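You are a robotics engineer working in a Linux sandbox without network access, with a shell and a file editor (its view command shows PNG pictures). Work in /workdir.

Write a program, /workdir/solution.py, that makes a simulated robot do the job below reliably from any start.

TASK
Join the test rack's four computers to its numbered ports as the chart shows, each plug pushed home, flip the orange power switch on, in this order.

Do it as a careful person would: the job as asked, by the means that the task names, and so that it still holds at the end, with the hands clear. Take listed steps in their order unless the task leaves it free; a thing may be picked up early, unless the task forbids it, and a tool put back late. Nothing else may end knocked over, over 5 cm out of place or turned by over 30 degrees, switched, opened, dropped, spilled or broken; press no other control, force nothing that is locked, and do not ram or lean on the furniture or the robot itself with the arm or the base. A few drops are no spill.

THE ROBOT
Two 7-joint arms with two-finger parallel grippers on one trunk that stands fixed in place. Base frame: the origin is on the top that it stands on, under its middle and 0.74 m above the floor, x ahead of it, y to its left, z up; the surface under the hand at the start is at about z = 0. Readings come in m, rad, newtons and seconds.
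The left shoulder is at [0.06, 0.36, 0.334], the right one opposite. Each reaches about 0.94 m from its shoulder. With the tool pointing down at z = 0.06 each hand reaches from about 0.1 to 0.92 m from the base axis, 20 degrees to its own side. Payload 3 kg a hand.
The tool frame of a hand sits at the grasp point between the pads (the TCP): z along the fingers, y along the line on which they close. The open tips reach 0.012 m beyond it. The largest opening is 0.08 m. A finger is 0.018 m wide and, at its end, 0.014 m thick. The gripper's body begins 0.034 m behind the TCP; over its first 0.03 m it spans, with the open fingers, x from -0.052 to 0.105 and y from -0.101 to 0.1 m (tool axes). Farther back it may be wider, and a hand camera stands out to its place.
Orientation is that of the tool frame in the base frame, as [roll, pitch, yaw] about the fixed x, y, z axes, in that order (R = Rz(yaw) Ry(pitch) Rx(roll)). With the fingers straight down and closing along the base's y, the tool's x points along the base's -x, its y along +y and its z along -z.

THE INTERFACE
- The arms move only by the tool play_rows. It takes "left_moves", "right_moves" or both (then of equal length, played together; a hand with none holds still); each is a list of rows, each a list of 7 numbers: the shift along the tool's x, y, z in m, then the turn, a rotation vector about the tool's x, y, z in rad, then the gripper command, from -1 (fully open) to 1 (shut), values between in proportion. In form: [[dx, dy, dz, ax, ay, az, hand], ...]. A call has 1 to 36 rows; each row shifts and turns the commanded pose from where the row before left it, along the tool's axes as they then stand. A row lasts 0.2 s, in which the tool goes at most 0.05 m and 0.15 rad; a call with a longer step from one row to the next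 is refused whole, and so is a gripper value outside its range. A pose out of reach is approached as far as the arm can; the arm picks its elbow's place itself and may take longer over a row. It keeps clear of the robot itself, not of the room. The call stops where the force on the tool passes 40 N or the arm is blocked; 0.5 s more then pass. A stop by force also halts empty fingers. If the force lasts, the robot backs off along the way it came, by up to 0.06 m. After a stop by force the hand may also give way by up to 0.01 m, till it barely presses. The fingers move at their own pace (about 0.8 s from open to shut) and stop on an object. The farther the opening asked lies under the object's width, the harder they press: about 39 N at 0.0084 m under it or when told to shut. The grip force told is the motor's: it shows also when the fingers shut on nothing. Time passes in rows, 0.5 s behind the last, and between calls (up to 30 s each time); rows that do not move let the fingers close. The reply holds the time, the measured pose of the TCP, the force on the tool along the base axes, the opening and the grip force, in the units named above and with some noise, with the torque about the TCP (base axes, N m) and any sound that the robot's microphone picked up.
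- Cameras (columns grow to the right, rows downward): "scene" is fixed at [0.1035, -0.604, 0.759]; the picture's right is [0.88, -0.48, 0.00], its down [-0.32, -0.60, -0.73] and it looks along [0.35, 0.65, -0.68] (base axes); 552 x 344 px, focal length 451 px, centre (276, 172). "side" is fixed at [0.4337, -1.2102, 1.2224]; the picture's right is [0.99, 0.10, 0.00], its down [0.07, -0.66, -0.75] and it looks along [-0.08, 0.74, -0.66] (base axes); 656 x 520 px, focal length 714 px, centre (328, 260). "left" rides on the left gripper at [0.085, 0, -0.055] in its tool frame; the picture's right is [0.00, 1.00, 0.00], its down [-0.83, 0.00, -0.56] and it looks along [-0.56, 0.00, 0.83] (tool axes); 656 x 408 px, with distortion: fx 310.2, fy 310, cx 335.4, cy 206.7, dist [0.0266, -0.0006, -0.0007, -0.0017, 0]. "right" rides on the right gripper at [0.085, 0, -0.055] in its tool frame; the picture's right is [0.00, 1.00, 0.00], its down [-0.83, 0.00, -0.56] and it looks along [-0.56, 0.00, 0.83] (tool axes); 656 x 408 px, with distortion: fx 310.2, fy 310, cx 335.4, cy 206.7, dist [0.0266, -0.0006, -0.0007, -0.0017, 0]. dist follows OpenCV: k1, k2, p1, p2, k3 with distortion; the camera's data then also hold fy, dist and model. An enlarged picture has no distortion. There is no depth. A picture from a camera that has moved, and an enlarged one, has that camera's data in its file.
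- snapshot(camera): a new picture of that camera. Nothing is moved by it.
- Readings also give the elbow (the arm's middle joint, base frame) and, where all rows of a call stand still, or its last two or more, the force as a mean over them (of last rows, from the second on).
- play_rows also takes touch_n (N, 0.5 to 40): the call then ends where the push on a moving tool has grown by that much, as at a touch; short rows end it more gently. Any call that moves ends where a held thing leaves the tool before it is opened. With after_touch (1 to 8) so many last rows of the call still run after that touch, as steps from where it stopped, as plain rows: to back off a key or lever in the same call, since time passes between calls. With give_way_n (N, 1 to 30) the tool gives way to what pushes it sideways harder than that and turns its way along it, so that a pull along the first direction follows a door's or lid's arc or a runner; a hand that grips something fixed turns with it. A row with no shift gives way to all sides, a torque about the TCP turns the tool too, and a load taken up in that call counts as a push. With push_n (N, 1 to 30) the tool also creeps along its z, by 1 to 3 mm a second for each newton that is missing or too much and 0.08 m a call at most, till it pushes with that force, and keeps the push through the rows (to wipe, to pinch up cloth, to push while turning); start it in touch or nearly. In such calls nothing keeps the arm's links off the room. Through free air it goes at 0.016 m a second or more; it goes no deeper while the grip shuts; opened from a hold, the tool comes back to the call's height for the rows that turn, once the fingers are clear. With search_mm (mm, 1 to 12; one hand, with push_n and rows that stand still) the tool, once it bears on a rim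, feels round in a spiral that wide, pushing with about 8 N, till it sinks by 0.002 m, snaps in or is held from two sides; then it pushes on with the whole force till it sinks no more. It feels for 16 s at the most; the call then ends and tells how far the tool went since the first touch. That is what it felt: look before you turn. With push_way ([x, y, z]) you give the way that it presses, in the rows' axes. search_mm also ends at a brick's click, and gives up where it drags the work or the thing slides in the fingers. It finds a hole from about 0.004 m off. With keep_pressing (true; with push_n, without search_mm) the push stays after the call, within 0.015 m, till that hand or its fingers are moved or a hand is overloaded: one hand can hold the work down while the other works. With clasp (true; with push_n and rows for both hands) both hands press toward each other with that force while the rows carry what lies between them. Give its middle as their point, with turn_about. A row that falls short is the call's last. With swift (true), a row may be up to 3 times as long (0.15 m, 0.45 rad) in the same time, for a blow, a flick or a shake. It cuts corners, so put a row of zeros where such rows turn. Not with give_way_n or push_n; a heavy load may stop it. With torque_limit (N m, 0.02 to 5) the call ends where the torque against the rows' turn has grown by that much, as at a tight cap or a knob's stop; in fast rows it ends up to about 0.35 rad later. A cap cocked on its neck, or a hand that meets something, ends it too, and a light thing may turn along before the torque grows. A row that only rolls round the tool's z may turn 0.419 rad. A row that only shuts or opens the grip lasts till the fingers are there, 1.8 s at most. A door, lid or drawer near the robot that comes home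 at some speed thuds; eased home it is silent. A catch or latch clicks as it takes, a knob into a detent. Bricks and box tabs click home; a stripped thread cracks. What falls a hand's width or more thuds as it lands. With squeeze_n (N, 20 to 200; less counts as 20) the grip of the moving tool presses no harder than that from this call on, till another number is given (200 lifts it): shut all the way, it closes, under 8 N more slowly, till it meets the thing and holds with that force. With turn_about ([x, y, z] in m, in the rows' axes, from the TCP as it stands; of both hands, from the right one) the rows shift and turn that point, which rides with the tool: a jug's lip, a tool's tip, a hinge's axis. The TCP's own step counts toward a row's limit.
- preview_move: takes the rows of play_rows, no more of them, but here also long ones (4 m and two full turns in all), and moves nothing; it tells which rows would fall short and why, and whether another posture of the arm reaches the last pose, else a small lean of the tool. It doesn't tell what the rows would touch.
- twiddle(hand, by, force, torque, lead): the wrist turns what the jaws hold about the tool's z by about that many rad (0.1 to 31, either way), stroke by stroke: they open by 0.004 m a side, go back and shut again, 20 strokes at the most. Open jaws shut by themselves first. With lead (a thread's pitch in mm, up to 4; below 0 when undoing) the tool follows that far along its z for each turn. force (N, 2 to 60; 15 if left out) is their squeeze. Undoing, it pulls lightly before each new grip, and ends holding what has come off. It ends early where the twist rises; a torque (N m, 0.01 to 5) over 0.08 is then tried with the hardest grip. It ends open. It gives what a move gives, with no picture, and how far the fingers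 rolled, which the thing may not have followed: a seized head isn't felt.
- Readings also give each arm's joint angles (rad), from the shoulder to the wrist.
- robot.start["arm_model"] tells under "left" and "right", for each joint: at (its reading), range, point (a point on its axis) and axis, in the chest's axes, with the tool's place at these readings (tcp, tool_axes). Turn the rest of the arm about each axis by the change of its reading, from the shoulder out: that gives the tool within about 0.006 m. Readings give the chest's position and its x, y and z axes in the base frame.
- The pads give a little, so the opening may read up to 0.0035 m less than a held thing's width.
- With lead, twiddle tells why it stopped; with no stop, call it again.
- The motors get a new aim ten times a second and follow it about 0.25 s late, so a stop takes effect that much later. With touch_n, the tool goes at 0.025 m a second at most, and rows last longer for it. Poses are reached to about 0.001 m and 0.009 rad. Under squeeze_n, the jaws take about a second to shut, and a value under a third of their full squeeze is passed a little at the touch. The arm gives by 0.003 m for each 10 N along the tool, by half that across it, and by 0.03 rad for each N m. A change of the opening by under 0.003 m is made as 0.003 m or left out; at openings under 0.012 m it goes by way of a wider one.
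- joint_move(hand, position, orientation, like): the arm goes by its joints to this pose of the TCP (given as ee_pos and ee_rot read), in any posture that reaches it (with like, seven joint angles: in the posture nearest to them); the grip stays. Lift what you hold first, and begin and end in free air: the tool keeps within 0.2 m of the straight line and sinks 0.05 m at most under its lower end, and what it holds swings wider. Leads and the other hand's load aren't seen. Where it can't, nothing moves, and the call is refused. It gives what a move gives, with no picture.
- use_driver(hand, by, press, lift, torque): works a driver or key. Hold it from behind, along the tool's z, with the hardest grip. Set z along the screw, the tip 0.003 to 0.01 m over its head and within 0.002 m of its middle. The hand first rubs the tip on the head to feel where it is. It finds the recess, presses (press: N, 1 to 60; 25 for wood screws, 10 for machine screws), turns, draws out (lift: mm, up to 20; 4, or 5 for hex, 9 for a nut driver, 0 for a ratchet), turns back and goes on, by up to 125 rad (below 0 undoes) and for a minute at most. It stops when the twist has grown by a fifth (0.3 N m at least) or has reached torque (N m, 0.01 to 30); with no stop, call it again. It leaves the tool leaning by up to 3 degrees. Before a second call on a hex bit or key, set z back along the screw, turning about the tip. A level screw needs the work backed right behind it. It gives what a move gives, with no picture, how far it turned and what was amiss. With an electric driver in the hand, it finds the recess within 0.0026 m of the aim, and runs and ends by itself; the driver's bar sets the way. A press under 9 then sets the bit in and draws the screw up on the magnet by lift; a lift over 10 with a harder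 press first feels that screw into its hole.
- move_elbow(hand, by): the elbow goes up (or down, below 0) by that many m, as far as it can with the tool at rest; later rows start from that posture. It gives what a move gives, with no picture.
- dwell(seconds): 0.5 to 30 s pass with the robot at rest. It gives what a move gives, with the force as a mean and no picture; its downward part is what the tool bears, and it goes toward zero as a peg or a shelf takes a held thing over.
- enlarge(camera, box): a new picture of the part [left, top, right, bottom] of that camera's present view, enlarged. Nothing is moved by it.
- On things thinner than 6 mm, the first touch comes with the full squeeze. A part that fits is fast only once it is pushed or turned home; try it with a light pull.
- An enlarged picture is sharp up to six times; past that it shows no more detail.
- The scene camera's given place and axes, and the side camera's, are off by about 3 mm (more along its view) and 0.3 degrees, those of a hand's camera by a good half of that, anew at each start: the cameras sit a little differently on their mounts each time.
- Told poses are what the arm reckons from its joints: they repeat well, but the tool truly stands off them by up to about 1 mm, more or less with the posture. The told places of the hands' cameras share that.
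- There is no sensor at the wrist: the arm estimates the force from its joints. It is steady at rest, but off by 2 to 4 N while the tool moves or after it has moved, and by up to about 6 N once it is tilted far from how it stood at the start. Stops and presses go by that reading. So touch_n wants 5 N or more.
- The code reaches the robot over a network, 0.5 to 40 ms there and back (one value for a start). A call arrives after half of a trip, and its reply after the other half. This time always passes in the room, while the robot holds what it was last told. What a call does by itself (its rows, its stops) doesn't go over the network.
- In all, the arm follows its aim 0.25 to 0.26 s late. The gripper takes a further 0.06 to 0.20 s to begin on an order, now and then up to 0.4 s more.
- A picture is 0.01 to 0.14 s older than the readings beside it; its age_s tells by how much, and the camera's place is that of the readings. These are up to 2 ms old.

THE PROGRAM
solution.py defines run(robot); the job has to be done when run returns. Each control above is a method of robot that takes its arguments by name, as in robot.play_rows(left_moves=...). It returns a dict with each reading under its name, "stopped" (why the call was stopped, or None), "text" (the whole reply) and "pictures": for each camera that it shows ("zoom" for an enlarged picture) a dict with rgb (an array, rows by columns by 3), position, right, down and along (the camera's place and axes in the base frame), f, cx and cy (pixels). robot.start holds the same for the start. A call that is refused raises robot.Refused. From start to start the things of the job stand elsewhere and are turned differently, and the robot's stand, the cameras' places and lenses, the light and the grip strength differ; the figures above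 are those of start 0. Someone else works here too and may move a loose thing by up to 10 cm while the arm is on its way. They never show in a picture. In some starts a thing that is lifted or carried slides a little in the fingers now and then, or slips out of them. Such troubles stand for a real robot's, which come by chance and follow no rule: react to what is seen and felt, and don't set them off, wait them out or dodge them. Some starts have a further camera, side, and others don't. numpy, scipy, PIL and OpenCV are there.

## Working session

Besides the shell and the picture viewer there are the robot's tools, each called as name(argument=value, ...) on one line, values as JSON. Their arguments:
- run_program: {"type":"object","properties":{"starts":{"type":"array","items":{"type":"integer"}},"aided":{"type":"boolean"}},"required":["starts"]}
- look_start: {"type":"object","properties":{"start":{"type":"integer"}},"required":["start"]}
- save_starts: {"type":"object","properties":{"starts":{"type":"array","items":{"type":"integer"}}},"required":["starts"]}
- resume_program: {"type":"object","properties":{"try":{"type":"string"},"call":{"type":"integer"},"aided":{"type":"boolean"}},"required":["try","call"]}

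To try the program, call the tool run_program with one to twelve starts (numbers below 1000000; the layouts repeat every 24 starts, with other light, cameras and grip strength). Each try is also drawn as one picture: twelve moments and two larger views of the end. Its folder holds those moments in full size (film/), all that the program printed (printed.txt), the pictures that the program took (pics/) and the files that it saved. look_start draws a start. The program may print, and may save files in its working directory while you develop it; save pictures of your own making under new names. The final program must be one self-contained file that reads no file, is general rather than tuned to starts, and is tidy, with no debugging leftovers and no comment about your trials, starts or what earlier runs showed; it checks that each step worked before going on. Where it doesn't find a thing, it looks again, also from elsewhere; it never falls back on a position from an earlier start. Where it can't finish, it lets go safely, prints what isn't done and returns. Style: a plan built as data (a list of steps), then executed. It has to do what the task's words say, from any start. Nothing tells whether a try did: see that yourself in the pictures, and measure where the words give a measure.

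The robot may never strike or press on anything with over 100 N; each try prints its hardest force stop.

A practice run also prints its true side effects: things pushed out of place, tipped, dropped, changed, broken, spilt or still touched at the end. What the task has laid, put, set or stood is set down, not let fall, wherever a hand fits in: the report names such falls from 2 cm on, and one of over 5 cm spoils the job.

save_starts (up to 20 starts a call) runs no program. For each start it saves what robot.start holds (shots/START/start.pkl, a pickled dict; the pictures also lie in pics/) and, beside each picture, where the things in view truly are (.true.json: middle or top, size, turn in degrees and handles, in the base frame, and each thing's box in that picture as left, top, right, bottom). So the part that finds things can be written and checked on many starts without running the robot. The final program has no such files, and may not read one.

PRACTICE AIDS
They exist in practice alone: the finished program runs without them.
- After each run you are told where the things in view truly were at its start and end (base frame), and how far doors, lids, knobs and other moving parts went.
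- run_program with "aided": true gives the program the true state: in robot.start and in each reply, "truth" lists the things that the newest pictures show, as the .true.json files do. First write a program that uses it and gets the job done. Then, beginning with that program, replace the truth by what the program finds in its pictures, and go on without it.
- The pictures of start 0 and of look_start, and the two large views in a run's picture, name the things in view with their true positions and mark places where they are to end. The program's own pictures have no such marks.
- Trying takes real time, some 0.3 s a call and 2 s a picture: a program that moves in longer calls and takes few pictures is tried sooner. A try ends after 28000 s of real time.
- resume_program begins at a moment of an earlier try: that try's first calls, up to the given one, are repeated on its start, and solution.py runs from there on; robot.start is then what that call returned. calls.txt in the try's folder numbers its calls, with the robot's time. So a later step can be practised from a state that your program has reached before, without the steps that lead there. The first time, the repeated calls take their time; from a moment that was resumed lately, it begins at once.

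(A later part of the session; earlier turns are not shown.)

```bash
cd /workdir && ls -la . src dev runs && wc -l src/*.py && cat src/a_head.py src/b_arm.py src/c_view.py
```

```text
.:
total 1288
drwxr-xr-x  9 agent agent    4096 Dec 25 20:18 .
drwxr-xr-x 22 root  root     4096 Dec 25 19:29 ..
drwxr-xr-x  2 agent agent    4096 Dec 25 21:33 dev
drwxr-xr-x  2 agent agent    4096 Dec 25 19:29 pics
drwxr-xr-x 22 agent agent    4096 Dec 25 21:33 runs
drwxr-xr-x 26 agent agent    4096 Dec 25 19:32 shots
-rw-r--r--  1 agent agent 1278283 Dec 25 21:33 solution.py
drwxr-xr-x  2 agent agent    4096 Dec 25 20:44 src
drwxr-xr-x  3 agent agent    4096 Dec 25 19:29 start0
drwxr-xr-x  3 agent agent    4096 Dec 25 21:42 tmp

dev:
total 160
drwxr-xr-x 2 agent agent 4096 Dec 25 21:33 .
drwxr-xr-x 9 agent agent 4096 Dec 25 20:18 ..
-rwxr-xr-x 1 agent agent  153 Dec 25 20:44 build.sh
-rw-r--r-- 1 agent agent 1084 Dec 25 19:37 cam.py
-rw-r--r-- 1 agent agent  860 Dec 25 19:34 e1.py
-rw-r--r-- 1 agent agent 2922 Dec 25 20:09 e10.py
-rw-r--r-- 1 agent agent 3341 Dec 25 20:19 e11.py
-rw-r--r-- 1 agent agent 1643 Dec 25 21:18 e12.py
-rw-r--r-- 1 agent agent 1834 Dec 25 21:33 e13.py
-rw-r--r-- 1 agent agent 1454 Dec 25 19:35 e2.py
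-rw-r--r-- 1 agent agent 1941 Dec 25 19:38 e3.py
-rw-r--r-- 1 agent agent 1319 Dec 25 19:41 e4.py
-rw-r--r-- 1 agent agent 1649 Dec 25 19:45 e5.py
-rw-r--r-- 1 agent agent 1031 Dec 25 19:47 e6.py
-rw-r--r-- 1 agent agent  310 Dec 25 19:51 e7.py
-rw-r--r-- 1 agent agent 3048 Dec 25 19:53 e8.py
-rw-r--r-- 1 agent agent 1643 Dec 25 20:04 e9.py
-rw-r--r-- 1 agent agent 1812 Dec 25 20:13 f1.py
-rw-r--r-- 1 agent agent 1114 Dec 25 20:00 k1.py
-rw-r--r-- 1 agent agent 1911 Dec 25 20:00 kin.py
-rw-r--r-- 1 agent agent 1590 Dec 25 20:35 layouts.py
-rw-r--r-- 1 agent agent 3864 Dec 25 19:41 lib0.py
-rw-r--r-- 1 agent agent 2320 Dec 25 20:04 lib1.py
-rw-r--r-- 1 agent agent  550 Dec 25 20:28 load.py
-rw-r--r-- 1 agent agent 4088 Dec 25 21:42 log.py
-rw-r--r-- 1 agent agent  600 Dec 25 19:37 m1.py
-rw-r--r-- 1 agent agent  807 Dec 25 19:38 m2.py
-rw-r--r-- 1 agent agent 2369 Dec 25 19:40 m3.py
-rw-r--r-- 1 agent agent  822 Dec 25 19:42 m4.py
-rw-r--r-- 1 agent agent  583 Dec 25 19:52 m5.py
-rw-r--r-- 1 agent agent 1543 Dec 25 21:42 mkexp.py
-rw-r--r-- 1 agent agent  608 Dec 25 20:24 mont.py
-rw-r--r-- 1 agent agent 1411 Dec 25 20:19 rec.py
-rw-r--r-- 1 agent agent  750 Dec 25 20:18 t_cal.py
-rw-r--r-- 1 agent agent  856 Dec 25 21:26 t_head.py
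-rw-r--r-- 1 agent agent  406 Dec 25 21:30 t_lay.py
-rw-r--r-- 1 agent agent 1138 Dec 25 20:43 t_plan.py
-rw-r--r-- 1 agent agent 1006 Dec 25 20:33 t_plug.py
-rw-r--r-- 1 agent agent  645 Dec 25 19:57 top.py
-rw-r--r-- 1 agent agent  411 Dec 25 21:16 vm.py

runs:
total 88
drwxr-xr-x 22 agent agent 4096 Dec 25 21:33 .
drwxr-xr-x  9 agent agent 4096 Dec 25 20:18 ..
drwxr-xr-x  4 agent agent 4096 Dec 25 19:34 003_start0
drwxr-xr-x  4 agent agent 4096 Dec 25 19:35 004_start0
drwxr-xr-x  4 agent agent 4096 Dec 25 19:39 005_start0
drwxr-xr-x  4 agent agent 4096 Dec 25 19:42 006_start0
drwxr-xr-x  4 agent agent 4096 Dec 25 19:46 007_start0
drwxr-xr-x  4 agent agent 4096 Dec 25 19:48 008_start0
drwxr-xr-x  4 agent agent 4096 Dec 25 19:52 009_start22
drwxr-xr-x  4 agent agent 4096 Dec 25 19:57 010_start0
drwxr-xr-x  4 agent agent 4096 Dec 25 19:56 010_start1
drwxr-xr-x  4 agent agent 4096 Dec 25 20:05 011_start14
drwxr-xr-x  4 agent agent 4096 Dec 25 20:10 012_start14
drwxr-xr-x  4 agent agent 4096 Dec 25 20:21 013_start18
drwxr-xr-x  4 agent agent 4096 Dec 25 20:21 013_start2
drwxr-xr-x  4 agent agent 4096 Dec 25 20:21 013_start8
drwxr-xr-x  4 agent agent 4096 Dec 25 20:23 013_start9
drwxr-xr-x  4 agent agent 4096 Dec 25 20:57 014_start0
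drwxr-xr-x  4 agent agent 4096 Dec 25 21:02 014_start14
drwxr-xr-x  4 agent agent 4096 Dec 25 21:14 014_start2
drwxr-xr-x  4 agent agent 4096 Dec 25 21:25 015_start0
drwxr-xr-x  4 agent agent 4096 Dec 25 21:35 016_start14

src:
total 84
drwxr-xr-x 2 agent agent  4096 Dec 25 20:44 .
drwxr-xr-x 9 agent agent  4096 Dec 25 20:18 ..
-rw-r--r-- 1 agent agent  3288 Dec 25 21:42 a_head.py
-rw-r--r-- 1 agent agent 11032 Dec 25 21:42 b_arm.py
-rw-r--r-- 1 agent agent  5805 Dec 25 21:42 c_view.py
-rw-r--r-- 1 agent agent  8400 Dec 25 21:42 d_rack.py
-rw-r--r-- 1 agent agent  9502 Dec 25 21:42 e_plug.py
-rw-r--r-- 1 agent agent  7173 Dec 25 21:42 f_room.py
-rw-r--r-- 1 agent agent 19138 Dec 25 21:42 g_job.py
  100 src/a_head.py
  223 src/b_arm.py
  112 src/c_view.py
  159 src/d_rack.py
  172 src/e_plug.py
  135 src/f_room.py
  393 src/g_job.py
 1294 total
"""Patch a test rack's computers to its ports as the chart shows, then switch it on."""
import re
from dataclasses import dataclass, replace
from itertools import product

import cv2
import numpy as np
from scipy.optimize import least_squares, linear_sum_assignment, minimize
from scipy.spatial.transform import Rotation

UP = np.array([0.0, 0.0, 1.0])
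NOWHERE = np.full((1, 3), 10.0)

# The rack: jacks along its face (left is positive), their height and their frame.
JACK_SIDEWAYS = np.array([215, 146, 80, 48, 16, -16, -48, -80, -146, -215]) * 1e-3
COMPUTER_JACKS = (0, 1, 8, 9)
PORT_JACKS = (2, 3, 4, 5, 6, 7)
JACK_HEIGHT = 0.048
FRAME_OUTER = (0.0095, 0.0075)
FRAME_INNER = (0.0063, 0.0043)
LABEL_HEIGHT = 0.069
RACK_TOP = 0.084
SWITCH_TOP = 0.095
SWITCH_MIDWAY = 0.03

# The leads: their colours, how far apart their ends may be, how far a plugged-in one stands out.
LEAD_HUES = {"red": 0, "yellow": 48, "green": 128, "blue": 222}
LEAD_SPAN = 0.33
LOOP_REACH = 0.235

# A plug, measured from its middle: nose ahead, boot, taper and cable behind.
NOSE_TIP = 0.0235
BOOT_FRONT = 0.0105
BOOT_REAR = -0.0105
TAPER_END = -0.0175
PLUG_TAIL = -0.0235
PLUG_WIDTH = 0.014
PLUG_HEIGHT = 0.012
CONTACTS = np.array([0.0197, 0, 0.004])
CONTACT_PITCH = 0.00102
CONTACT_LENGTH = 0.0045

# The hand, in tool axes.
FINGER_HALF_WIDTH = 0.009
FINGER_THICKNESS = 0.0145
FINGER_TIP = 0.012
HAND_BODY = np.array([[x, y, -0.035] for x in (-0.018, 0.018) for y in np.linspace(-0.101, 0.101, 13)]
                     + [[x, y, -0.065] for x in (-0.029, 0.029) for y in (-0.102, 0.102)]
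                     + [[-0.052, y, z] for y in (-0.032, 0.032) for z in (-0.047, -0.06)]
                     + [[x, y, z] for x, z in ((0.075, -0.047), (0.105, -0.062)) for y in (-0.016, 0.016)])

# Ways of working.
CARRY_HEIGHT = 0.074
STAND_OFF = 0.062
SEATED_DEPTH = 0.0125
WORK_DEPTHS = (-0.255, -0.116)
HOOK_HEIGHT = 0.007
PLUG_GAP = 0.004
ATTEMPTS = 4


class Trouble(Exception):
    """A step did not go as planned; the caller may try another way."""


def turn(vector):
    return cv2.Rodrigues(np.asarray(vector, float))[0]


def turn_between(first, second):
    """Rotation vector, in base axes, that takes one orientation to another."""
    return Rotation.from_matrix(second @ first.T).as_rotvec()


def tool_axes(heading, tilt=0.0, roll=0.0):
    """Fingers down, camera behind; tilt leans the fingers ahead, roll lifts the left side."""
    return turn([0, 0, heading]) @ turn([roll, 0, 0]) @ turn([0, -tilt, 0]) @ np.diag([-1.0, 1, -1])


def finger_points(opening):
    """Corners of both fingers, at their tips and further up, in tool axes."""
    return np.array([[x, side * (opening / 2 + out), z] for x in (-FINGER_HALF_WIDTH, FINGER_HALF_WIDTH)
                     for side in (1, -1) for out, z in ((0, FINGER_TIP), (FINGER_THICKNESS, FINGER_TIP),
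                                                        (FINGER_THICKNESS, 0), (0.026, -0.03))])


def level(angle):
    return np.array([np.cos(angle), np.sin(angle), 0.0])


def wrapped(angle):
    return (angle + np.pi) % (2 * np.pi) - np.pi


def peak_offset(before, peak, after):
    """Place of a sampled maximum between its neighbours."""
    bend = before - 2 * peak + after
    return 0.5 * (before - after) / bend if bend < 0 else 0.0


class Linkage:
    """Kinematics of one arm, and the choice of a roomy posture for a pose."""

    def __init__(self, start, side):
        model = start["arm_model"][side]
        chest, origin = np.array(start["chest axes"]).T, np.array(start["chest position"])
        self.rest = np.array(model["at"])
        self.axes = np.array(model["axis"]) @ chest.T
        self.axes /= np.linalg.norm(self.axes, axis=1)[:, None]
        self.points = np.array(model["point"]) @ chest.T + origin
        self.tcp = chest @ model["tcp"] + origin
        self.tool = Rotation.from_matrix(chest @ np.array(model["tool_axes"]).T).as_matrix()
        self.low, self.high = np.array(model["range"]).T
        self.sign = 1 if side == "left" else -1
        self.shoulder = self.points[0]
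        self.known = {}

    def forward(self, joints):
        """Place and axes of the tool, the Jacobian, and a point on each joint."""
        axes, points = np.empty((7, 3)), np.empty((7, 3))
        spin, shift = np.eye(3), np.zeros(3)
        for i in range(7):
            axes[i], points[i] = spin @ self.axes[i], spin @ self.points[i] + shift
            spin = spin @ turn(self.axes[i] * (joints[i] - self.rest[i]))
            shift = points[i] - spin @ self.points[i]
        place = spin @ self.tcp + shift
        jacobian = np.vstack([np.cross(axes, place - points).T, 0.3 * axes.T])
        return place, spin @ self.tool, jacobian, points

    def solve(self, joints, place, axes=None, fixed=None):
        """Nearby joints that reach a place, and an orientation if one is given; or None."""
        for _ in range(20):
            now, now_axes, jacobian, _ = self.forward(joints)
            error = np.r_[place - now, np.zeros(3) if axes is None else 0.3 * turn_between(now_axes, axes)]
            if axes is None:
                jacobian[3:] *= 0.003
            if np.linalg.norm(error) < 3e-4:
                return joints
            if fixed is not None:
                jacobian[:, fixed] = 0
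            step = jacobian.T @ np.linalg.solve(jacobian @ jacobian.T + 1e-5 * np.eye(6), error)
            joints = np.clip(joints + step * min(1, 0.5 / abs(step).max()), self.low, self.high)
        return None

    def awkwardness(self, joints):
        """Grows near joint ends, singular postures, the mast, the arm's base and the sides."""
        place, axes, jacobian, points = self.forward(joints)
        margin = np.minimum(joints - self.low, self.high - joints)
        share = np.linspace(0, 1, 6)[:, None]
        links = np.vstack([points[3] + share * (points[4] - points[3]), points[2], points[6]])
        hand = place + HAND_BODY @ axes.T
        mast = min(np.hypot(*links[:, :2].T).min(), np.hypot(*hand[:, :2].T).min() + 0.08)
        from_bases = [np.hypot(part[:, 0] - self.shoulder[0], abs(part[:, 1]) - abs(self.shoulder[1])).min()
                      for part in (hand, links[4:6])]
        outward = (self.sign * links[:, 1]).max() - abs(self.shoulder[1])
        crowding = np.maximum(0, [0.16 - mast, 2 * (0.135 - from_bases[0]), 0.2 - from_bases[1], outward - 0.03])
        return (np.sum(0.05 / (margin + 0.01)) + 0.3 * joints[4] ** 2 + 0.3 * joints[2] ** 2
                + 0.004 / np.linalg.svd(jacobian, compute_uv=False)[-1] + 1000 * crowding @ crowding)

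    def postures(self, place, axes):
        """(cost, joints) of the postures that reach a pose."""
        key = tuple(np.r_[place, axes.ravel()].round(4))
            reach = np.arctan2(*(place - self.shoulder)[1::-1])
            heading = np.arctan2(-axes[1, 0], -axes[0, 0])
            self.known[key] = []
            for wrist in np.linspace(-1.2, 1.2, 9):
                last = wrapped(self.sign * (heading - reach) - wrist + 0.8) - 0.8
                seed = np.clip([-self.sign * reach, 0.3, 0, 2.5, wrist, 0.3, last], self.low, self.high)
                joints = self.solve(seed, place, axes, fixed=4)
                if joints is not None:
                    self.known[key].append((self.awkwardness(joints), joints))

    def chain(self, first, last):
        """Cost and postures of the easiest way between two poses that turns the hand the short way round."""
        ways = [(cost + later + 0.1 * np.sum((end - start) ** 2), (start, end))
                for cost, start in self.postures(*first) for later, end in self.postures(*last)
                if abs((end - start) @ [1, 0, 1, 0, -1, 0, -1]) < 3.4]
        return min(ways, key=lambda way: way[0], default=(np.inf, None))


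class Arm:
    """Moves and pictures of one hand; keeps track of the pose that it was last told."""

    def __init__(self, robot, readings, side):
        self.robot, self.readings, self.side = robot, readings, side
        self.linkage = Linkage(robot.start, side)
        self.grip, self.latched = -1.0, False
        self.aim_at_present_pose()
        self.camera = Camera(robot.start["pictures"][side], self.place, self.axes, self.opening)

    @property
    def place(self):
        return np.array(self.readings[self.side + "_ee_pos"])

    @property
    def axes(self):
        return Rotation.from_euler("xyz", self.readings[self.side + "_ee_rot"]).as_matrix()

    @property
    def joints(self):
        return np.array(self.readings[self.side + "_joint angles"])

    @property
    def force(self):
        return np.array(self.readings[self.side + "_contact_force"])

    @property
    def opening(self):
        return self.readings[self.side + "_width"]

    def aim_at_present_pose(self):
        self.aim, self.aim_axes = self.place, self.axes

    def call(self, control, **arguments):
        try:
            reply = getattr(self.robot, control)(**arguments)
        except self.robot.Refused as refusal:
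            raise Trouble(f"{control} was refused: {refusal}") from None
        self.readings.update(reply)
        for sound in re.findall(r"\b(snap|pop)\b", reply["text"]):
            self.latched = sound == "snap"
        return reply

    def play(self, rows, **options):
        reply = self.call("play_rows", **{self.side + "_moves": rows}, **options)
        short = "out of reach" in reply["text"]
        if reply["stopped"] or short or "push_n" in options:
            self.aim_at_present_pose()
        if short:
            raise Trouble("a move fell short")
        return reply

    def line(self, place, axes=None, step=0.02, **options):
        """Straight move of the tool; returns the reply."""
        axes = self.aim_axes if axes is None else axes
        shift, spin = place - self.aim, self.aim_axes.T @ turn_between(self.aim_axes, axes)
        count = int(np.ceil(max(np.linalg.norm(shift) / step, np.linalg.norm(spin) / 0.08, 1)))
        count = min(count, 36)
        rows = [[*((self.aim_axes @ turn(spin * i / count)).T @ shift / count).tolist(),
                 *(spin / count).tolist(), self.grip] for i in range(count)]
        self.aim, self.aim_axes = np.array(place), axes
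        return self.play(rows, **options)

    def rest(self, rows=1, **options):
        return self.play([[0.0] * 6 + [self.grip]] * rows, **options)

    def set_opening(self, width):
        grip = float(1 - width / 0.04)
        if grip != self.grip:
            self.grip = grip
            self.rest()

    def travel(self, place, axes, room, slack=0.12, like=None):
        """Move by the joints into a roomy posture, the hand clear of the room and near the straight way."""
        near, weight = (self.joints, 0.05) if like is None else (like, 1.0)
        options = sorted(self.linkage.postures(place, axes),
                         key=lambda item: item[0] + weight * np.sum((item[1] - near) ** 2))
        for _, joints in options[:6]:
            stations = self.stations(self.joints, joints, room, slack)
            if stations is None:
                continue
            goals = [self.linkage.forward(station)[:2] for station in stations[:-1]] + [(place, axes)]
            try:
                stopped = any(self.joint_move(station, *goal)["stopped"] for station, goal in zip(stations, goals))
            except Trouble:
                continue
            if stopped:
                self.aim_at_present_pose()
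                raise Trouble("the arm was stopped on its way")
            return
        raise Trouble("the arm finds no way to that pose")

    def joint_move(self, joints, place, axes):
        reply = self.call("joint_move", hand=self.side, position=place.tolist(), like=joints.tolist(),
                          orientation=Rotation.from_matrix(axes).as_euler("xyz").tolist())
        self.aim, self.aim_axes = np.array(place), axes
        return reply

    def stations(self, first, last, room, slack, depth=0):
        """Postures between which plain joint moves are safe; None if none are found."""
        shares = np.linspace(0, 1, 9 + 2 * int(4 * abs(last - first).max()))[:, None]
        way = first + shares * (last - first)
        poses = [self.linkage.forward(joints)[:2] for joints in way]
        places = np.array([place for place, _ in poses])
        clear, low = np.transpose([(room.clearance(*pose, self.opening), pose[0][2]) for pose in poses])
        crowded = np.array([self.linkage.awkwardness(joints) for joints in way])
        straight = places[0] + shares * (places[-1] - places[0])
        if (clear.min() > min(0.012, clear[0] - 0.002, clear[-1] - 0.002)
                and low.min() > min(low[0], low[-1]) - slack / 4
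                and crowded.max() < max(crowded[0], crowded[-1]) + 1.5
                and np.linalg.norm(places - straight, axis=1).max() < slack):
            return [last]
        if depth == 4:
            return None
        half = len(way) // 2
        place = straight[half] + UP * min(slack / 4, 0.1 * abs(last - first).max())
        axes = turn(turn_between(poses[0][1], poses[-1][1]) / 2) @ poses[0][1]
        middles = [self.linkage.solve(way[half], place, wanted) for wanted in (axes, None)]
        for middle in sorted((joints for joints in middles if joints is not None), key=self.linkage.awkwardness):
            before = self.stations(first, middle, room, slack, depth + 1)
            after = before and self.stations(middle, last, room, slack, depth + 1)
            if after:
                return before + after
        return None

    def view(self, picture=None):
        return self.camera.view(self.place, self.axes, picture)

    def look(self):
        return self.view(self.call("snapshot", camera=self.side)["pictures"][self.side])

    def look_closer(self, point, width):
        """Enlarged picture, so many pixels wide, round a point of the room."""
        whole = self.view()
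        size = np.array(whole.rgb.shape[1::-1])
        half = size * width / size[0] / 2
        middle = np.clip(whole.pixels(point), half, size - half)
        box = [int(edge) for edge in (*(middle - half), *(middle + half))]
        return self.view(self.call("enlarge", camera=self.side, box=box)["pictures"]["zoom"])


class View:
    """A picture and the camera that took it."""

    def __init__(self, picture, place, axes):
        self.rgb, self.place, self.axes = picture["rgb"], place, axes
        self.focal = np.array([picture["f"], picture.get("fy", picture["f"])])
        self.centre = np.array([picture["cx"], picture["cy"]]) - 0.5
        self.distortion = np.array(picture.get("dist", np.zeros(5)), float)

    def pixels(self, points):
        local = (np.asarray(points) - self.place) @ self.axes.T
        depth = np.maximum(local[..., 2], 1e-4)
        x, y = np.clip(local[..., 0] / depth, -3, 3), np.clip(local[..., 1] / depth, -3, 3)
        k1, k2, p1, p2, k3 = self.distortion
        square = x * x + y * y
        radial = 1 + square * (k1 + square * (k2 + square * k3))
        bent = np.stack([x * radial + 2 * p1 * x * y + p2 * (square + 2 * x * x),
                         y * radial + 2 * p2 * x * y + p1 * (square + 2 * y * y)], -1)
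        return bent * self.focal + self.centre

    def ray(self, pixel):
        flat = ((np.asarray(pixel, float) - self.centre) / self.focal).reshape(1, 1, 2)
        return np.r_[cv2.undistortPoints(flat, np.eye(3), self.distortion).ravel(), 1] @ self.axes

    def on_plane(self, direction, point, normal):
        return self.place + direction * ((point - self.place) @ normal) / (direction @ normal)

    def shows(self, points, border=0):
        pixels = self.pixels(points)
        size = np.array(self.rgb.shape[1::-1]) - 1
        return np.all((pixels >= border) & (pixels <= size - border), axis=-1)

    def sample(self, image, points):
        return sample(image, self.pixels(points))

    def flatten(self, image, middle, across, down, size, scale):
        """The image as it lies on a plane of the room: size in pixels, scale in m a pixel."""
        columns, rows = [(np.arange(n) - (n - 1) / 2) * scale for n in size]
        return self.sample(image, middle + columns[None, :, None] * across + rows[:, None, None] * down)


def sample(image, pixels):
    where = np.atleast_2d(pixels[..., 0]).astype(np.float32), np.atleast_2d(pixels[..., 1]).astype(np.float32)
    return cv2.remap(image, *where, cv2.INTER_LINEAR).reshape(pixels.shape[:-1] + image.shape[2:])


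def log_brightness(rgb, blur=0.7):
    return cv2.GaussianBlur(np.log(rgb.astype(np.float32).mean(2) + 8), (0, 0), blur)


def best_match(scores):
    """Highest score of a map and its (column, row), between pixels; None on the map's rim."""
    _, best, _, (column, row) = cv2.minMaxLoc(scores)
    if not (0 < column < scores.shape[1] - 1 and 0 < row < scores.shape[0] - 1):
        return best, None
    return best, np.array([column + peak_offset(*scores[row, column - 1:column + 2]),
                           row + peak_offset(*scores[row - 1:row + 2, column])])


# Edges of a dark finger pad: tool x, distance out from its gripping face, tool z; in mm.
PAD_EDGES = np.array([[[8.8, -1.1, 9.7], [8.8, 9.0, 9.8]], [[8.8, 9.0, 9.8], [8.8, 9.3, -5.5]],
                      [[8.8, 8.0, -5.7], [-8.8, 8.3, -5.4]], [[-8.8, 8.3, -5.4], [-8.8, 0, -5.2]],
                      [[-8.8, 0, -5.2], [-8.8, 0, 1.3]]]) * 1e-3


class Camera:
    """A hand's camera. Its told place on the hand is corrected by what it sees of known things."""

    def __init__(self, picture, place, axes, opening):
        self.picture, self.change, self.pads = picture, np.zeros(6), None
        self.told_place = axes.T @ (picture["position"] - place)
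        self.told_axes = np.array([picture[key] for key in ("right", "down", "along")]) @ axes
        self.opening = opening
        for _ in range(3):
            self.pads = self.spot_pads()
            self.adjust()

    def view(self, place, axes, picture=None):
        """The view from a pose of the tool."""
        return View(picture or self.picture, place + axes @ (self.told_place + self.change[:3]),
                    turn(self.change[3:]) @ self.told_axes @ axes.T)

    def pad_outlines(self, onward=0.0):
        """Pixels along the edges of both pads."""
        share = onward + np.linspace(0.12, 0.88, 12)[:, None]
        outline = (PAD_EDGES[:, :1] + share * np.diff(PAD_EDGES, axis=1) + [0, self.opening / 2, 0]).reshape(-1, 3)
        return self.view(np.zeros(3), np.eye(3)).pixels([outline, outline * [1, -1, 1]])

    def spot_pads(self):
        """Pixels of the middles of both pads' outlines in the first picture, or None."""
        bright, seen = log_brightness(self.picture["rgb"]), []
        shifts = np.stack(np.meshgrid(*[np.arange(-36.0, 37)] * 2), -1)
        for side, pixels, onward in zip((1, -1), self.pad_outlines(), self.pad_outlines(0.01)):
            outward = side * (onward - pixels)[:, ::-1] * [1, -1] / np.linalg.norm(onward - pixels, axis=1)[:, None]
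            contrast = sum(np.tanh(2 * (sample(bright, shifts + pixel + out) - sample(bright, shifts + pixel - out)))
                           for pixel, out in zip(pixels, outward)) / len(pixels)
            score, where = best_match(contrast.astype(np.float32))
            if where is None or score < 0.25:
                return None
            seen.append(pixels.mean(0) + where + shifts[0, 0])
        return np.array(seen)

    def adjust(self, misses=lambda unknowns: [], guess=()):
        """Fit the camera's place, with further unknowns, to the pads and to further misses in pixels."""
        def all_misses(values):
            self.change = values[:6]
            pads = [] if self.pads is None else self.pad_outlines().mean(1) - self.pads
            return np.r_[self.change / np.repeat([0.003, 0.006], 3), np.ravel(pads), np.ravel(misses(values[6:]))]

        values = least_squares(all_misses, np.r_[self.change, guess], loss="soft_l1", x_scale=1e-3).x
        self.change = values[:6]
        return values[6:]
```

```bash
cd /workdir && cat src/d_rack.py src/e_plug.py
```

```text
def colour_maps(rgb):
    """For each lead's colour, how surely each pixel has it (0 to 1)."""
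    image = cv2.GaussianBlur(rgb.astype(np.float32), (0, 0), 0.6)
    some = image[::4, ::4].reshape(-1, 3) + 1
    grey = some[(some.min(1) > 0.7 * some.max(1)) & (some.max(1) > 30)]
    if len(grey):
        image /= np.median(grey / grey.mean(1, keepdims=True), axis=0)
    hue, saturation, value = cv2.split(cv2.cvtColor(image, cv2.COLOR_RGB2HSV))
    maps = {}
    for name, own in LEAD_HUES.items():
        vivid = saturation * value / (value + 12) * np.clip((22 - abs((hue - own + 180) % 360 - 180)) / 6, 0, 1)
        full = np.maximum(cv2.dilate(vivid, np.ones((7, 7), np.uint8)), 0.45)
        maps[name] = np.clip((vivid / full - 0.33) / 0.45, 0, 1)
    return maps


def paleness(rgb):
    return np.sqrt(rgb.min(2).astype(np.float32))


def frame_pattern(sideways, scale):
    """How jack frames at these places look on the rack's face, at so many m a pixel."""
    size = np.array([2 * max(abs(sideways)) + 0.025, 0.019]) // scale
    across, down = [(np.arange(4 * n) - (4 * n - 1) / 2) * scale / 4 for n in size]
    across, down = abs(across[:, None] + sideways).min(1), abs(down)[:, None]
    frames = [(across < half[0]) & (down < half[1]) for half in (FRAME_OUTER, FRAME_INNER)]
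    pattern = (frames[0] & ~frames[1]).astype(np.float32)
    return cv2.GaussianBlur(cv2.resize(pattern, size.astype(int), interpolation=cv2.INTER_AREA), (0, 0), 0.8)


class Rack:
    """The rack's place: the middle of its face at table height, and its heading."""

    def __init__(self, origin, heading):
        self.origin, self.heading = origin, heading
        self.axes = turn([0, 0, heading])
        self.inward, self.left = self.axes.T[:2]

    def point(self, depth, sideways, height):
        return self.origin + np.stack(np.broadcast_arrays(depth, sideways, height), -1) @ self.axes.T

    def local(self, points):
        """Depth behind the face (below 0 in front of it), distance to the left, height."""
        return (points - self.origin) @ self.axes

    def jack(self, number):
        return self.point(0, JACK_SIDEWAYS[number], JACK_HEIGHT)

    def match(self, view, image, middle, pattern, scale, reach):
        """Score and place of the pattern on the face, within reach (across, up) of a point."""
        margin = (np.array(reach) / scale).astype(int)
        face = view.flatten(image, middle, -self.left, -UP, pattern.shape[::-1] + 2 * margin, scale)
        score, where = best_match(cv2.matchTemplate(face, pattern, cv2.TM_CCOEFF_NORMED))
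        if where is None:
            return 0.0, middle
        across, down = (where - margin) * scale
        return score, middle - across * self.left - down * UP

    def spot_jacks(self, view):
        """The pixel of each jack that shows near its expected place."""
        pale, pattern = paleness(view.rgb), frame_pattern(np.zeros(1), 2.5e-4)
        matches = {number: self.match(view, pale, self.jack(number), pattern, 2.5e-4, (0.008, 0.008))
                   for number in range(len(JACK_SIDEWAYS)) if view.shows(self.jack(number), 20)}
        return {number: view.pixels(place) for number, (score, place) in matches.items() if score > 0.55}

    def loop_area(self, jacks):
        """Points of the table over which a lead hangs once it joins these two jacks."""
        middle, half = JACK_SIDEWAYS[list(jacks)].mean(), np.ptp(JACK_SIDEWAYS[list(jacks)]) / 2 + 0.02
        angle, share = np.reshape(np.meshgrid(np.linspace(0, np.pi, 41), np.linspace(0, 1, 9)), (2, -1))
        return self.point(-LOOP_REACH * np.sin(angle), middle + share * half * np.cos(angle), 0)


def find_rack(view):
    """Search the picture for the row of ten jacks."""
    pale, pattern, found = paleness(view.rgb), frame_pattern(JACK_SIDEWAYS, 0.0015), []
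    for heading, distance in product(np.linspace(-0.15, 0.15, 11), np.arange(0.1, 0.36, 0.004)):
        rack = Rack(view.place * [1, 1, 0] + distance * level(heading), heading)
        score, middle = rack.match(view, pale, rack.point(0, 0, JACK_HEIGHT), pattern, 0.0015, (0.2, 0.004))
        found.append((score, Rack(middle * [1, 1, 0], heading)))
    score, rack = max(found, key=lambda item: item[0])
    return rack if score > 0.4 and len(rack.spot_jacks(view)) >= 6 else None


def fit_rack(rack, camera, shots):
    """Fit the rack's place and the camera's to the jacks seen from several poses of the tool."""
    def placed(unknowns):
        return Rack(np.r_[unknowns[:2], 0], unknowns[2])

    def misses(unknowns):
        return [camera.view(*pose).pixels(placed(unknowns).jack(number)) - pixel
                for pose, seen in shots for number, pixel in seen.items()]

    return placed(camera.adjust(misses, [*rack.origin[:2], rack.heading]))


def glyph(patch):
    """The pale sign nearest the middle of a dark patch, cropped and scaled for comparison."""
    rows, columns = patch.shape
    core = patch[rows // 4:-rows // 4, columns // 4:-columns // 4]
    dark, light = np.percentile(core, [10, 95])
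    _, labels, boxes, middles = cv2.connectedComponentsWithStats((patch > (dark + light) / 2).astype(np.uint8))
    signs = [n for n, (left, top, width, height, _) in enumerate(boxes)
             if n and height > rows / 5 and min(left, top, columns - left - width, rows - top - height) > 0]
    if not signs:
        raise Trouble("a label cannot be read")
    sign = min(signs, key=lambda n: np.hypot(*(middles[n] - [columns / 2, rows / 2])))
    left, top, width, height, _ = boxes[sign]
    shape = (labels[top:top + height, left:left + width] == sign).astype(np.float32)
    shape = cv2.GaussianBlur(cv2.resize(shape, (24, 32), interpolation=cv2.INTER_AREA), (0, 0), 1.2).ravel()
    shape -= shape.mean()
    return shape / (np.linalg.norm(shape) + 1e-6)


def rack_label(view, rack, number):
    middle = rack.point(0, JACK_SIDEWAYS[number], LABEL_HEIGHT)
    return glyph(view.flatten(paleness(view.rgb), middle, -rack.left, -UP, (104, 104), 2.5e-4))


def chart_lines(view, rack):
    """Pixels of the left and right end of each coloured line on the chart, the top one first."""
    lines = {}
    for name, colour in colour_maps(view.rgb).items():
        count, labels, boxes, _ = cv2.connectedComponentsWithStats((colour > 0.5).astype(np.uint8))
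        for part in sorted(range(1, count), key=lambda n: -boxes[n, 4])[:4]:
            pixels = np.argwhere(labels == part)[:, ::-1].astype(float)
            middle = pixels.mean(0)
            along, across = np.linalg.eigh(np.cov(pixels.T, bias=True))[1].T[::-1]
            spread = (pixels - middle) @ along
            ends = [middle + end * along for end in (spread.min(), spread.max())]
            if np.ptp(spread) > max(60, 40 * np.std((pixels - middle) @ across)):
                lines[name] = sorted(ends, key=lambda end: -view.ray(end) @ rack.left)
                break
    if len(lines) < len(LEAD_HUES):
        raise Trouble("the chart's lines are not all in view")
    return dict(sorted(lines.items(), key=lambda line: -view.ray(np.mean(line[1], 0))[2]))


def read_chart(view, rack, labels):
    """For each lead's colour, the jacks (computer, port) whose labels stand at its line's ends."""
    lines = chart_lines(view, rack)
    corners = np.array([[end, row] for row in range(len(lines)) for end in (0, 1)], float)
    ends = np.reshape(list(lines.values()), (-1, 2))
    mapping = cv2.findHomography(corners, ends)[0]
    if mapping is None or abs(cv2.perspectiveTransform(corners[None], mapping)[0] - ends).max() > 6:
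        raise Trouble("a part of the chart is hidden")
    tile = np.stack(np.meshgrid(np.linspace(-0.12, 0.12, 96), np.linspace(-0.45, 0.45, 96)), -1)
    pale = paleness(view.rgb)
    columns = [np.array([glyph(sample(pale, cv2.perspectiveTransform(tile + [across, row], mapping)))
                         for row in range(len(lines))]) @ np.transpose(labels) for across in (-0.115, 1.115)]
    columns.sort(key=lambda likeness: -likeness[:, COMPUTER_JACKS].max(1).sum())
    chosen = []
    for likeness, jacks in zip(columns, (COMPUTER_JACKS, PORT_JACKS)):
        rows, best = linear_sum_assignment(likeness[:, jacks], maximize=True)
        if likeness[:, jacks][rows, best].min() < 0.75:
            raise Trouble("the chart's signs are not clear")
        chosen.append([jacks[n] for n in best])
    return dict(zip(lines, zip(*chosen)))


def plug_points():
    """Points (ahead, left, up) on a plug's coloured part, and ones just off it."""
    ring = np.array([[1, 0], [0.9, 0.9], [0, 1], [-0.9, 0.9], [-1, 0], [-0.9, -0.9], [0, -1], [0.9, -0.9]])
    sections = [(9.3, 6.4, 5.5), (7, 6.5, 5.5), (3, 6.5, 5.5), (-2, 6.5, 5.5), (-7, 6.5, 5.5), (-10.5, 6.4, 5.4),
                (-14, 4.5, 4), (-17, 2.9, 2.9), (-20, 2.5, 2.5), (-23, 2, 2)]
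    on = [[ahead, *(point * (wide, high))] for ahead, wide, high in sections for point in ring
          if ahead < 0 or point[1] >= 0]
    off = [[ahead, left, 4] for ahead in (14.5, 16.5, 19, 22) for left in (-5, -2, 2, 5)]
    off += [[ahead, side * left, 0] for ahead, left in ((5, 14), (-5, 14), (-19, 9), (-23, 8)) for side in (1, -1)]
    return np.array(on) * 1e-3, np.array(off) * 1e-3


ON_PLUG, OFF_PLUG = plug_points()


@dataclass(eq=False)
class Plug:
    colour: str
    place: np.ndarray
    heading: float
    score: float = 0.0

    def points(self, ahead, left=0.0):
        ahead, left = np.broadcast_arrays(ahead, left)
        return self.place + np.stack([ahead, left, 0 * ahead], -1) @ turn([0, 0, self.heading]).T

    def outline(self):
        ahead = np.linspace(PLUG_TAIL - 0.01, NOSE_TIP, 20)
        half = np.interp(ahead, [PLUG_TAIL, TAPER_END, BOOT_REAR], [0.003, 0.004, PLUG_WIDTH / 2])
        return np.vstack([self.points(ahead, half), self.points(ahead, -half)])

    def finger_room(self, ahead=-0.003, opening=0.025, skew=0.0):
        """Points of the table under fingers that stand open round the plug."""
        along, out = np.reshape(np.meshgrid(np.linspace(-1, 1, 5) * FINGER_HALF_WIDTH,
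                                            opening / 2 + np.linspace(0, FINGER_THICKNESS, 4)), (2, -1))
        hand = replace(self, place=self.points(ahead), heading=self.heading + skew)
        return np.vstack([hand.points(along, out), hand.points(along, -out)])

    def shifted(self, shift):
        return replace(self, place=self.place + shift)

    def touches(self, points):
        return self.distance(points).min() < PLUG_GAP

    def crowds(self, other):
        """Whether either plug lies where the other one, or the fingers round it, have to be."""
        return any(first.touches(np.vstack([second.outline(), second.finger_room()]))
                   for first, second in ((self, other), (other, self)))

    def distance(self, points):
        ahead, left, _ = ((points - self.place) @ turn([0, 0, self.heading])).T
        half = np.interp(ahead, [TAPER_END, BOOT_REAR], [0.004, PLUG_WIDTH / 2])
        return np.maximum(abs(ahead) - NOSE_TIP, abs(left) - half)


class Sight:
    """What a picture tells about the leads."""

    def __init__(self, view):
        self.view, self.colours = view, colour_maps(view.rgb)
        self.any_lead = np.maximum.reduce(list(self.colours.values()))

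    def cover(self, points):
        return self.view.sample(self.any_lead, points)

    def likeness(self, colour, places, axes):
        """How well a plug of that colour fits the picture at each pose; other leads may cross it."""
        own = self.colours[colour]
        on, off = [self.view.pixels(places[:, None] + points @ np.swapaxes(axes, -1, -2))
                   for points in (ON_PLUG, OFF_PLUG)]
        return (0.4 * sample(own, on) + 0.6 * sample(self.any_lead, on)).mean(1) - 0.6 * sample(own, off).mean(1)

    def fit(self, plug, reach, swing):
        """The best fitting level pose within reach (m) and swing (rad) of a plug's."""
        for headings in (2 * int(swing / 0.17) + 5, 5, 5, 5):
            steps = np.linspace(-reach, reach, 2 * int(reach / 0.005) + 5)
            grid = np.stack(np.meshgrid(steps, steps, np.linspace(-swing, swing, headings)), -1).reshape(-1, 3)
            places = plug.place + grid * [1, 1, 0]
            axes = Rotation.from_rotvec(np.outer(plug.heading + grid[:, 2], UP)).as_matrix()
            scores = self.likeness(plug.colour, places, axes)
            best = scores.argmax()
            plug = Plug(plug.colour, places[best], wrapped(plug.heading + grid[best, 2]), scores[best])
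            reach, swing = steps[1] - steps[0], 2 * swing / (headings - 1)
        return plug

    def plugs(self, rack, seated):
        """The loose plugs on the table in front of the rack; seated maps jacks to colours."""
        scale, size = 0.001, (900, 380)
        middle = rack.point(-scale * size[1] / 2, 0, PLUG_HEIGHT / 2)
        table = [self.view.flatten(image, middle, -rack.left, -rack.inward, size, scale)
                 for image in (self.any_lead, *self.colours.values())]
        thickness = cv2.distanceTransform((table[0] > 0.4).astype(np.uint8), cv2.DIST_L2, 5) * scale
        found = []
        for colour, own in zip(self.colours, table[1:]):
            weight = cv2.GaussianBlur(own, (0, 0), 4) * (thickness > 0.0035)
            taken = [rack.jack(jack) - 0.018 * rack.inward for jack in seated if seated[jack] == colour]
            taken = [self.view.on_plane(place - self.view.place, middle, UP) for place in taken]
            fits = []
            while len(fits) < 6 and weight.max() > 0.45:
                column, row = cv2.minMaxLoc(weight)[3]
                cv2.circle(weight, (column, row), 16, 0, -1)
                place = middle - scale * ((column - size[0] / 2) * rack.left + (row - size[1] / 2) * rack.inward)
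                if all(np.linalg.norm(place - other) > 0.017 for other in taken):
                    fits.append(self.fit(Plug(colour, place, 0.0), 0.009, np.pi))
            kept = []
            for plug in sorted(fits, key=lambda plug: -plug.score):
                spine = plug.points(np.linspace(TAPER_END, BOOT_FRONT, 10))
                if plug.score > 0.62 and all(np.mean(other.distance(spine) < 0) < 0.25 for other in kept):
                    kept.append(plug)
            found += kept[:2 - len(taken)]
        return found

    def standing_out(self, colour, rack, jack):
        """How far the plug in a jack is from being home; None if there is none."""
        shifts = np.arange(-0.004, 0.016, 0.0005)
        places = rack.point(SEATED_DEPTH - NOSE_TIP - shifts, JACK_SIDEWAYS[jack], JACK_HEIGHT)
        scores = cv2.GaussianBlur(self.likeness(colour, places, rack.axes[None]), (0, 0), 1)
        return shifts[scores.argmax()] if scores.max() > 0.6 else None


def spot_contacts(view, near):
    """Middle of the eight gold contacts on a held plug and the way along their row, or None."""
    red, green, blue = cv2.split(cv2.GaussianBlur(view.rgb.astype(np.float32), (0, 0), 0.8))
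    gold = ((red + green) / 2 - blue) / (red + green + blue + 20)
    pitch = CONTACT_PITCH * view.focal[0] / ((near - view.place) @ view.axes[2])
    half = np.array([9, 16]) * pitch
    (left, top), (right, bottom) = np.maximum(0, view.pixels(near) + [-half, half]).astype(int)
    gold = gold[top:bottom, left:right]
    columns, rows = np.meshgrid(*[np.arange(-int(reach * pitch), int(reach * pitch) + 1) for reach in (5, 2.2)])
    if np.any(np.less(gold.shape, np.add(columns.shape, 3))):
        return None

    def match(spacing, slope, length):
        across, down = columns / spacing, rows - slope * columns
        pattern = ((1 + np.cos(2 * np.pi * (across + 0.5))) * (abs(across) < 4)
                   * np.clip(length * pitch / 2 - abs(down) + 0.5, 0, 1))
        return best_match(cv2.matchTemplate(gold, pattern.astype(np.float32), cv2.TM_CCOEFF_NORMED))

    length = CONTACT_LENGTH / CONTACT_PITCH * (view.place - near)[2] / np.linalg.norm(view.place - near)
    shape = max(product(pitch * np.linspace(0.88, 1.12, 9), (-0.12, 0, 0.12), [length]),
                key=lambda values: match(*values)[0])
    simplex = shape + np.diag([0.02 * pitch, 0.05, 0.4, 0])[:, :3]
    shape = minimize(lambda values: -match(*values)[0], shape, method="Nelder-Mead",
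                     options=dict(initial_simplex=simplex, xatol=0.005, fatol=1e-4)).x
    score, where = match(*shape)
    if score < 0.6 or where is None:
        return None
    middle = where + [left + columns.max(), top + rows.max()]
    first, last = [view.ray(middle + side * shape[0] * np.array([1, shape[1]])) for side in (-0.5, 0.5)]
    distance = CONTACT_PITCH / np.linalg.norm(last - first)
    return view.place + distance * view.ray(middle), (last - first) * distance / CONTACT_PITCH


def held_plug(view, colour, middle, axes):
    """Middle and axes (ahead, left, up) of a held plug, from what they are if it has not slipped; or None."""
    expected, sight = middle + axes @ CONTACTS, Sight(view)
    seen = spot_contacts(view, expected)
    if seen is None:
        return (middle, axes) if sight.likeness(colour, middle[None], axes[None])[0] > 0.85 else None
    contacts, row = seen
    pitches, poses = np.linspace(-0.6, 0.6, 61), []
    for pitch in pitches:
        ahead = axes @ turn([0, pitch, 0])[:, 0]
        left = view.on_plane(contacts + 0.003 * row - view.place, contacts, ahead) - contacts
        left *= np.sign(left @ axes[:, 1]) / np.linalg.norm(left)
        poses.append(np.stack([ahead, left, np.cross(ahead, left)], 1))
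    poses = np.array(poses)
    best = cv2.GaussianBlur(sight.likeness(colour, contacts - poses @ CONTACTS, poses), (0, 0), 1.5).argmax()
    if abs(contacts[2] - expected[2]) < 0.002 and abs(pitches[best]) < 0.07:
        contacts = view.on_plane(contacts - view.place, (contacts + 2 * expected) / 3, UP)
        best = len(pitches) // 2
    return contacts - poses[best] @ CONTACTS, poses[best]
```

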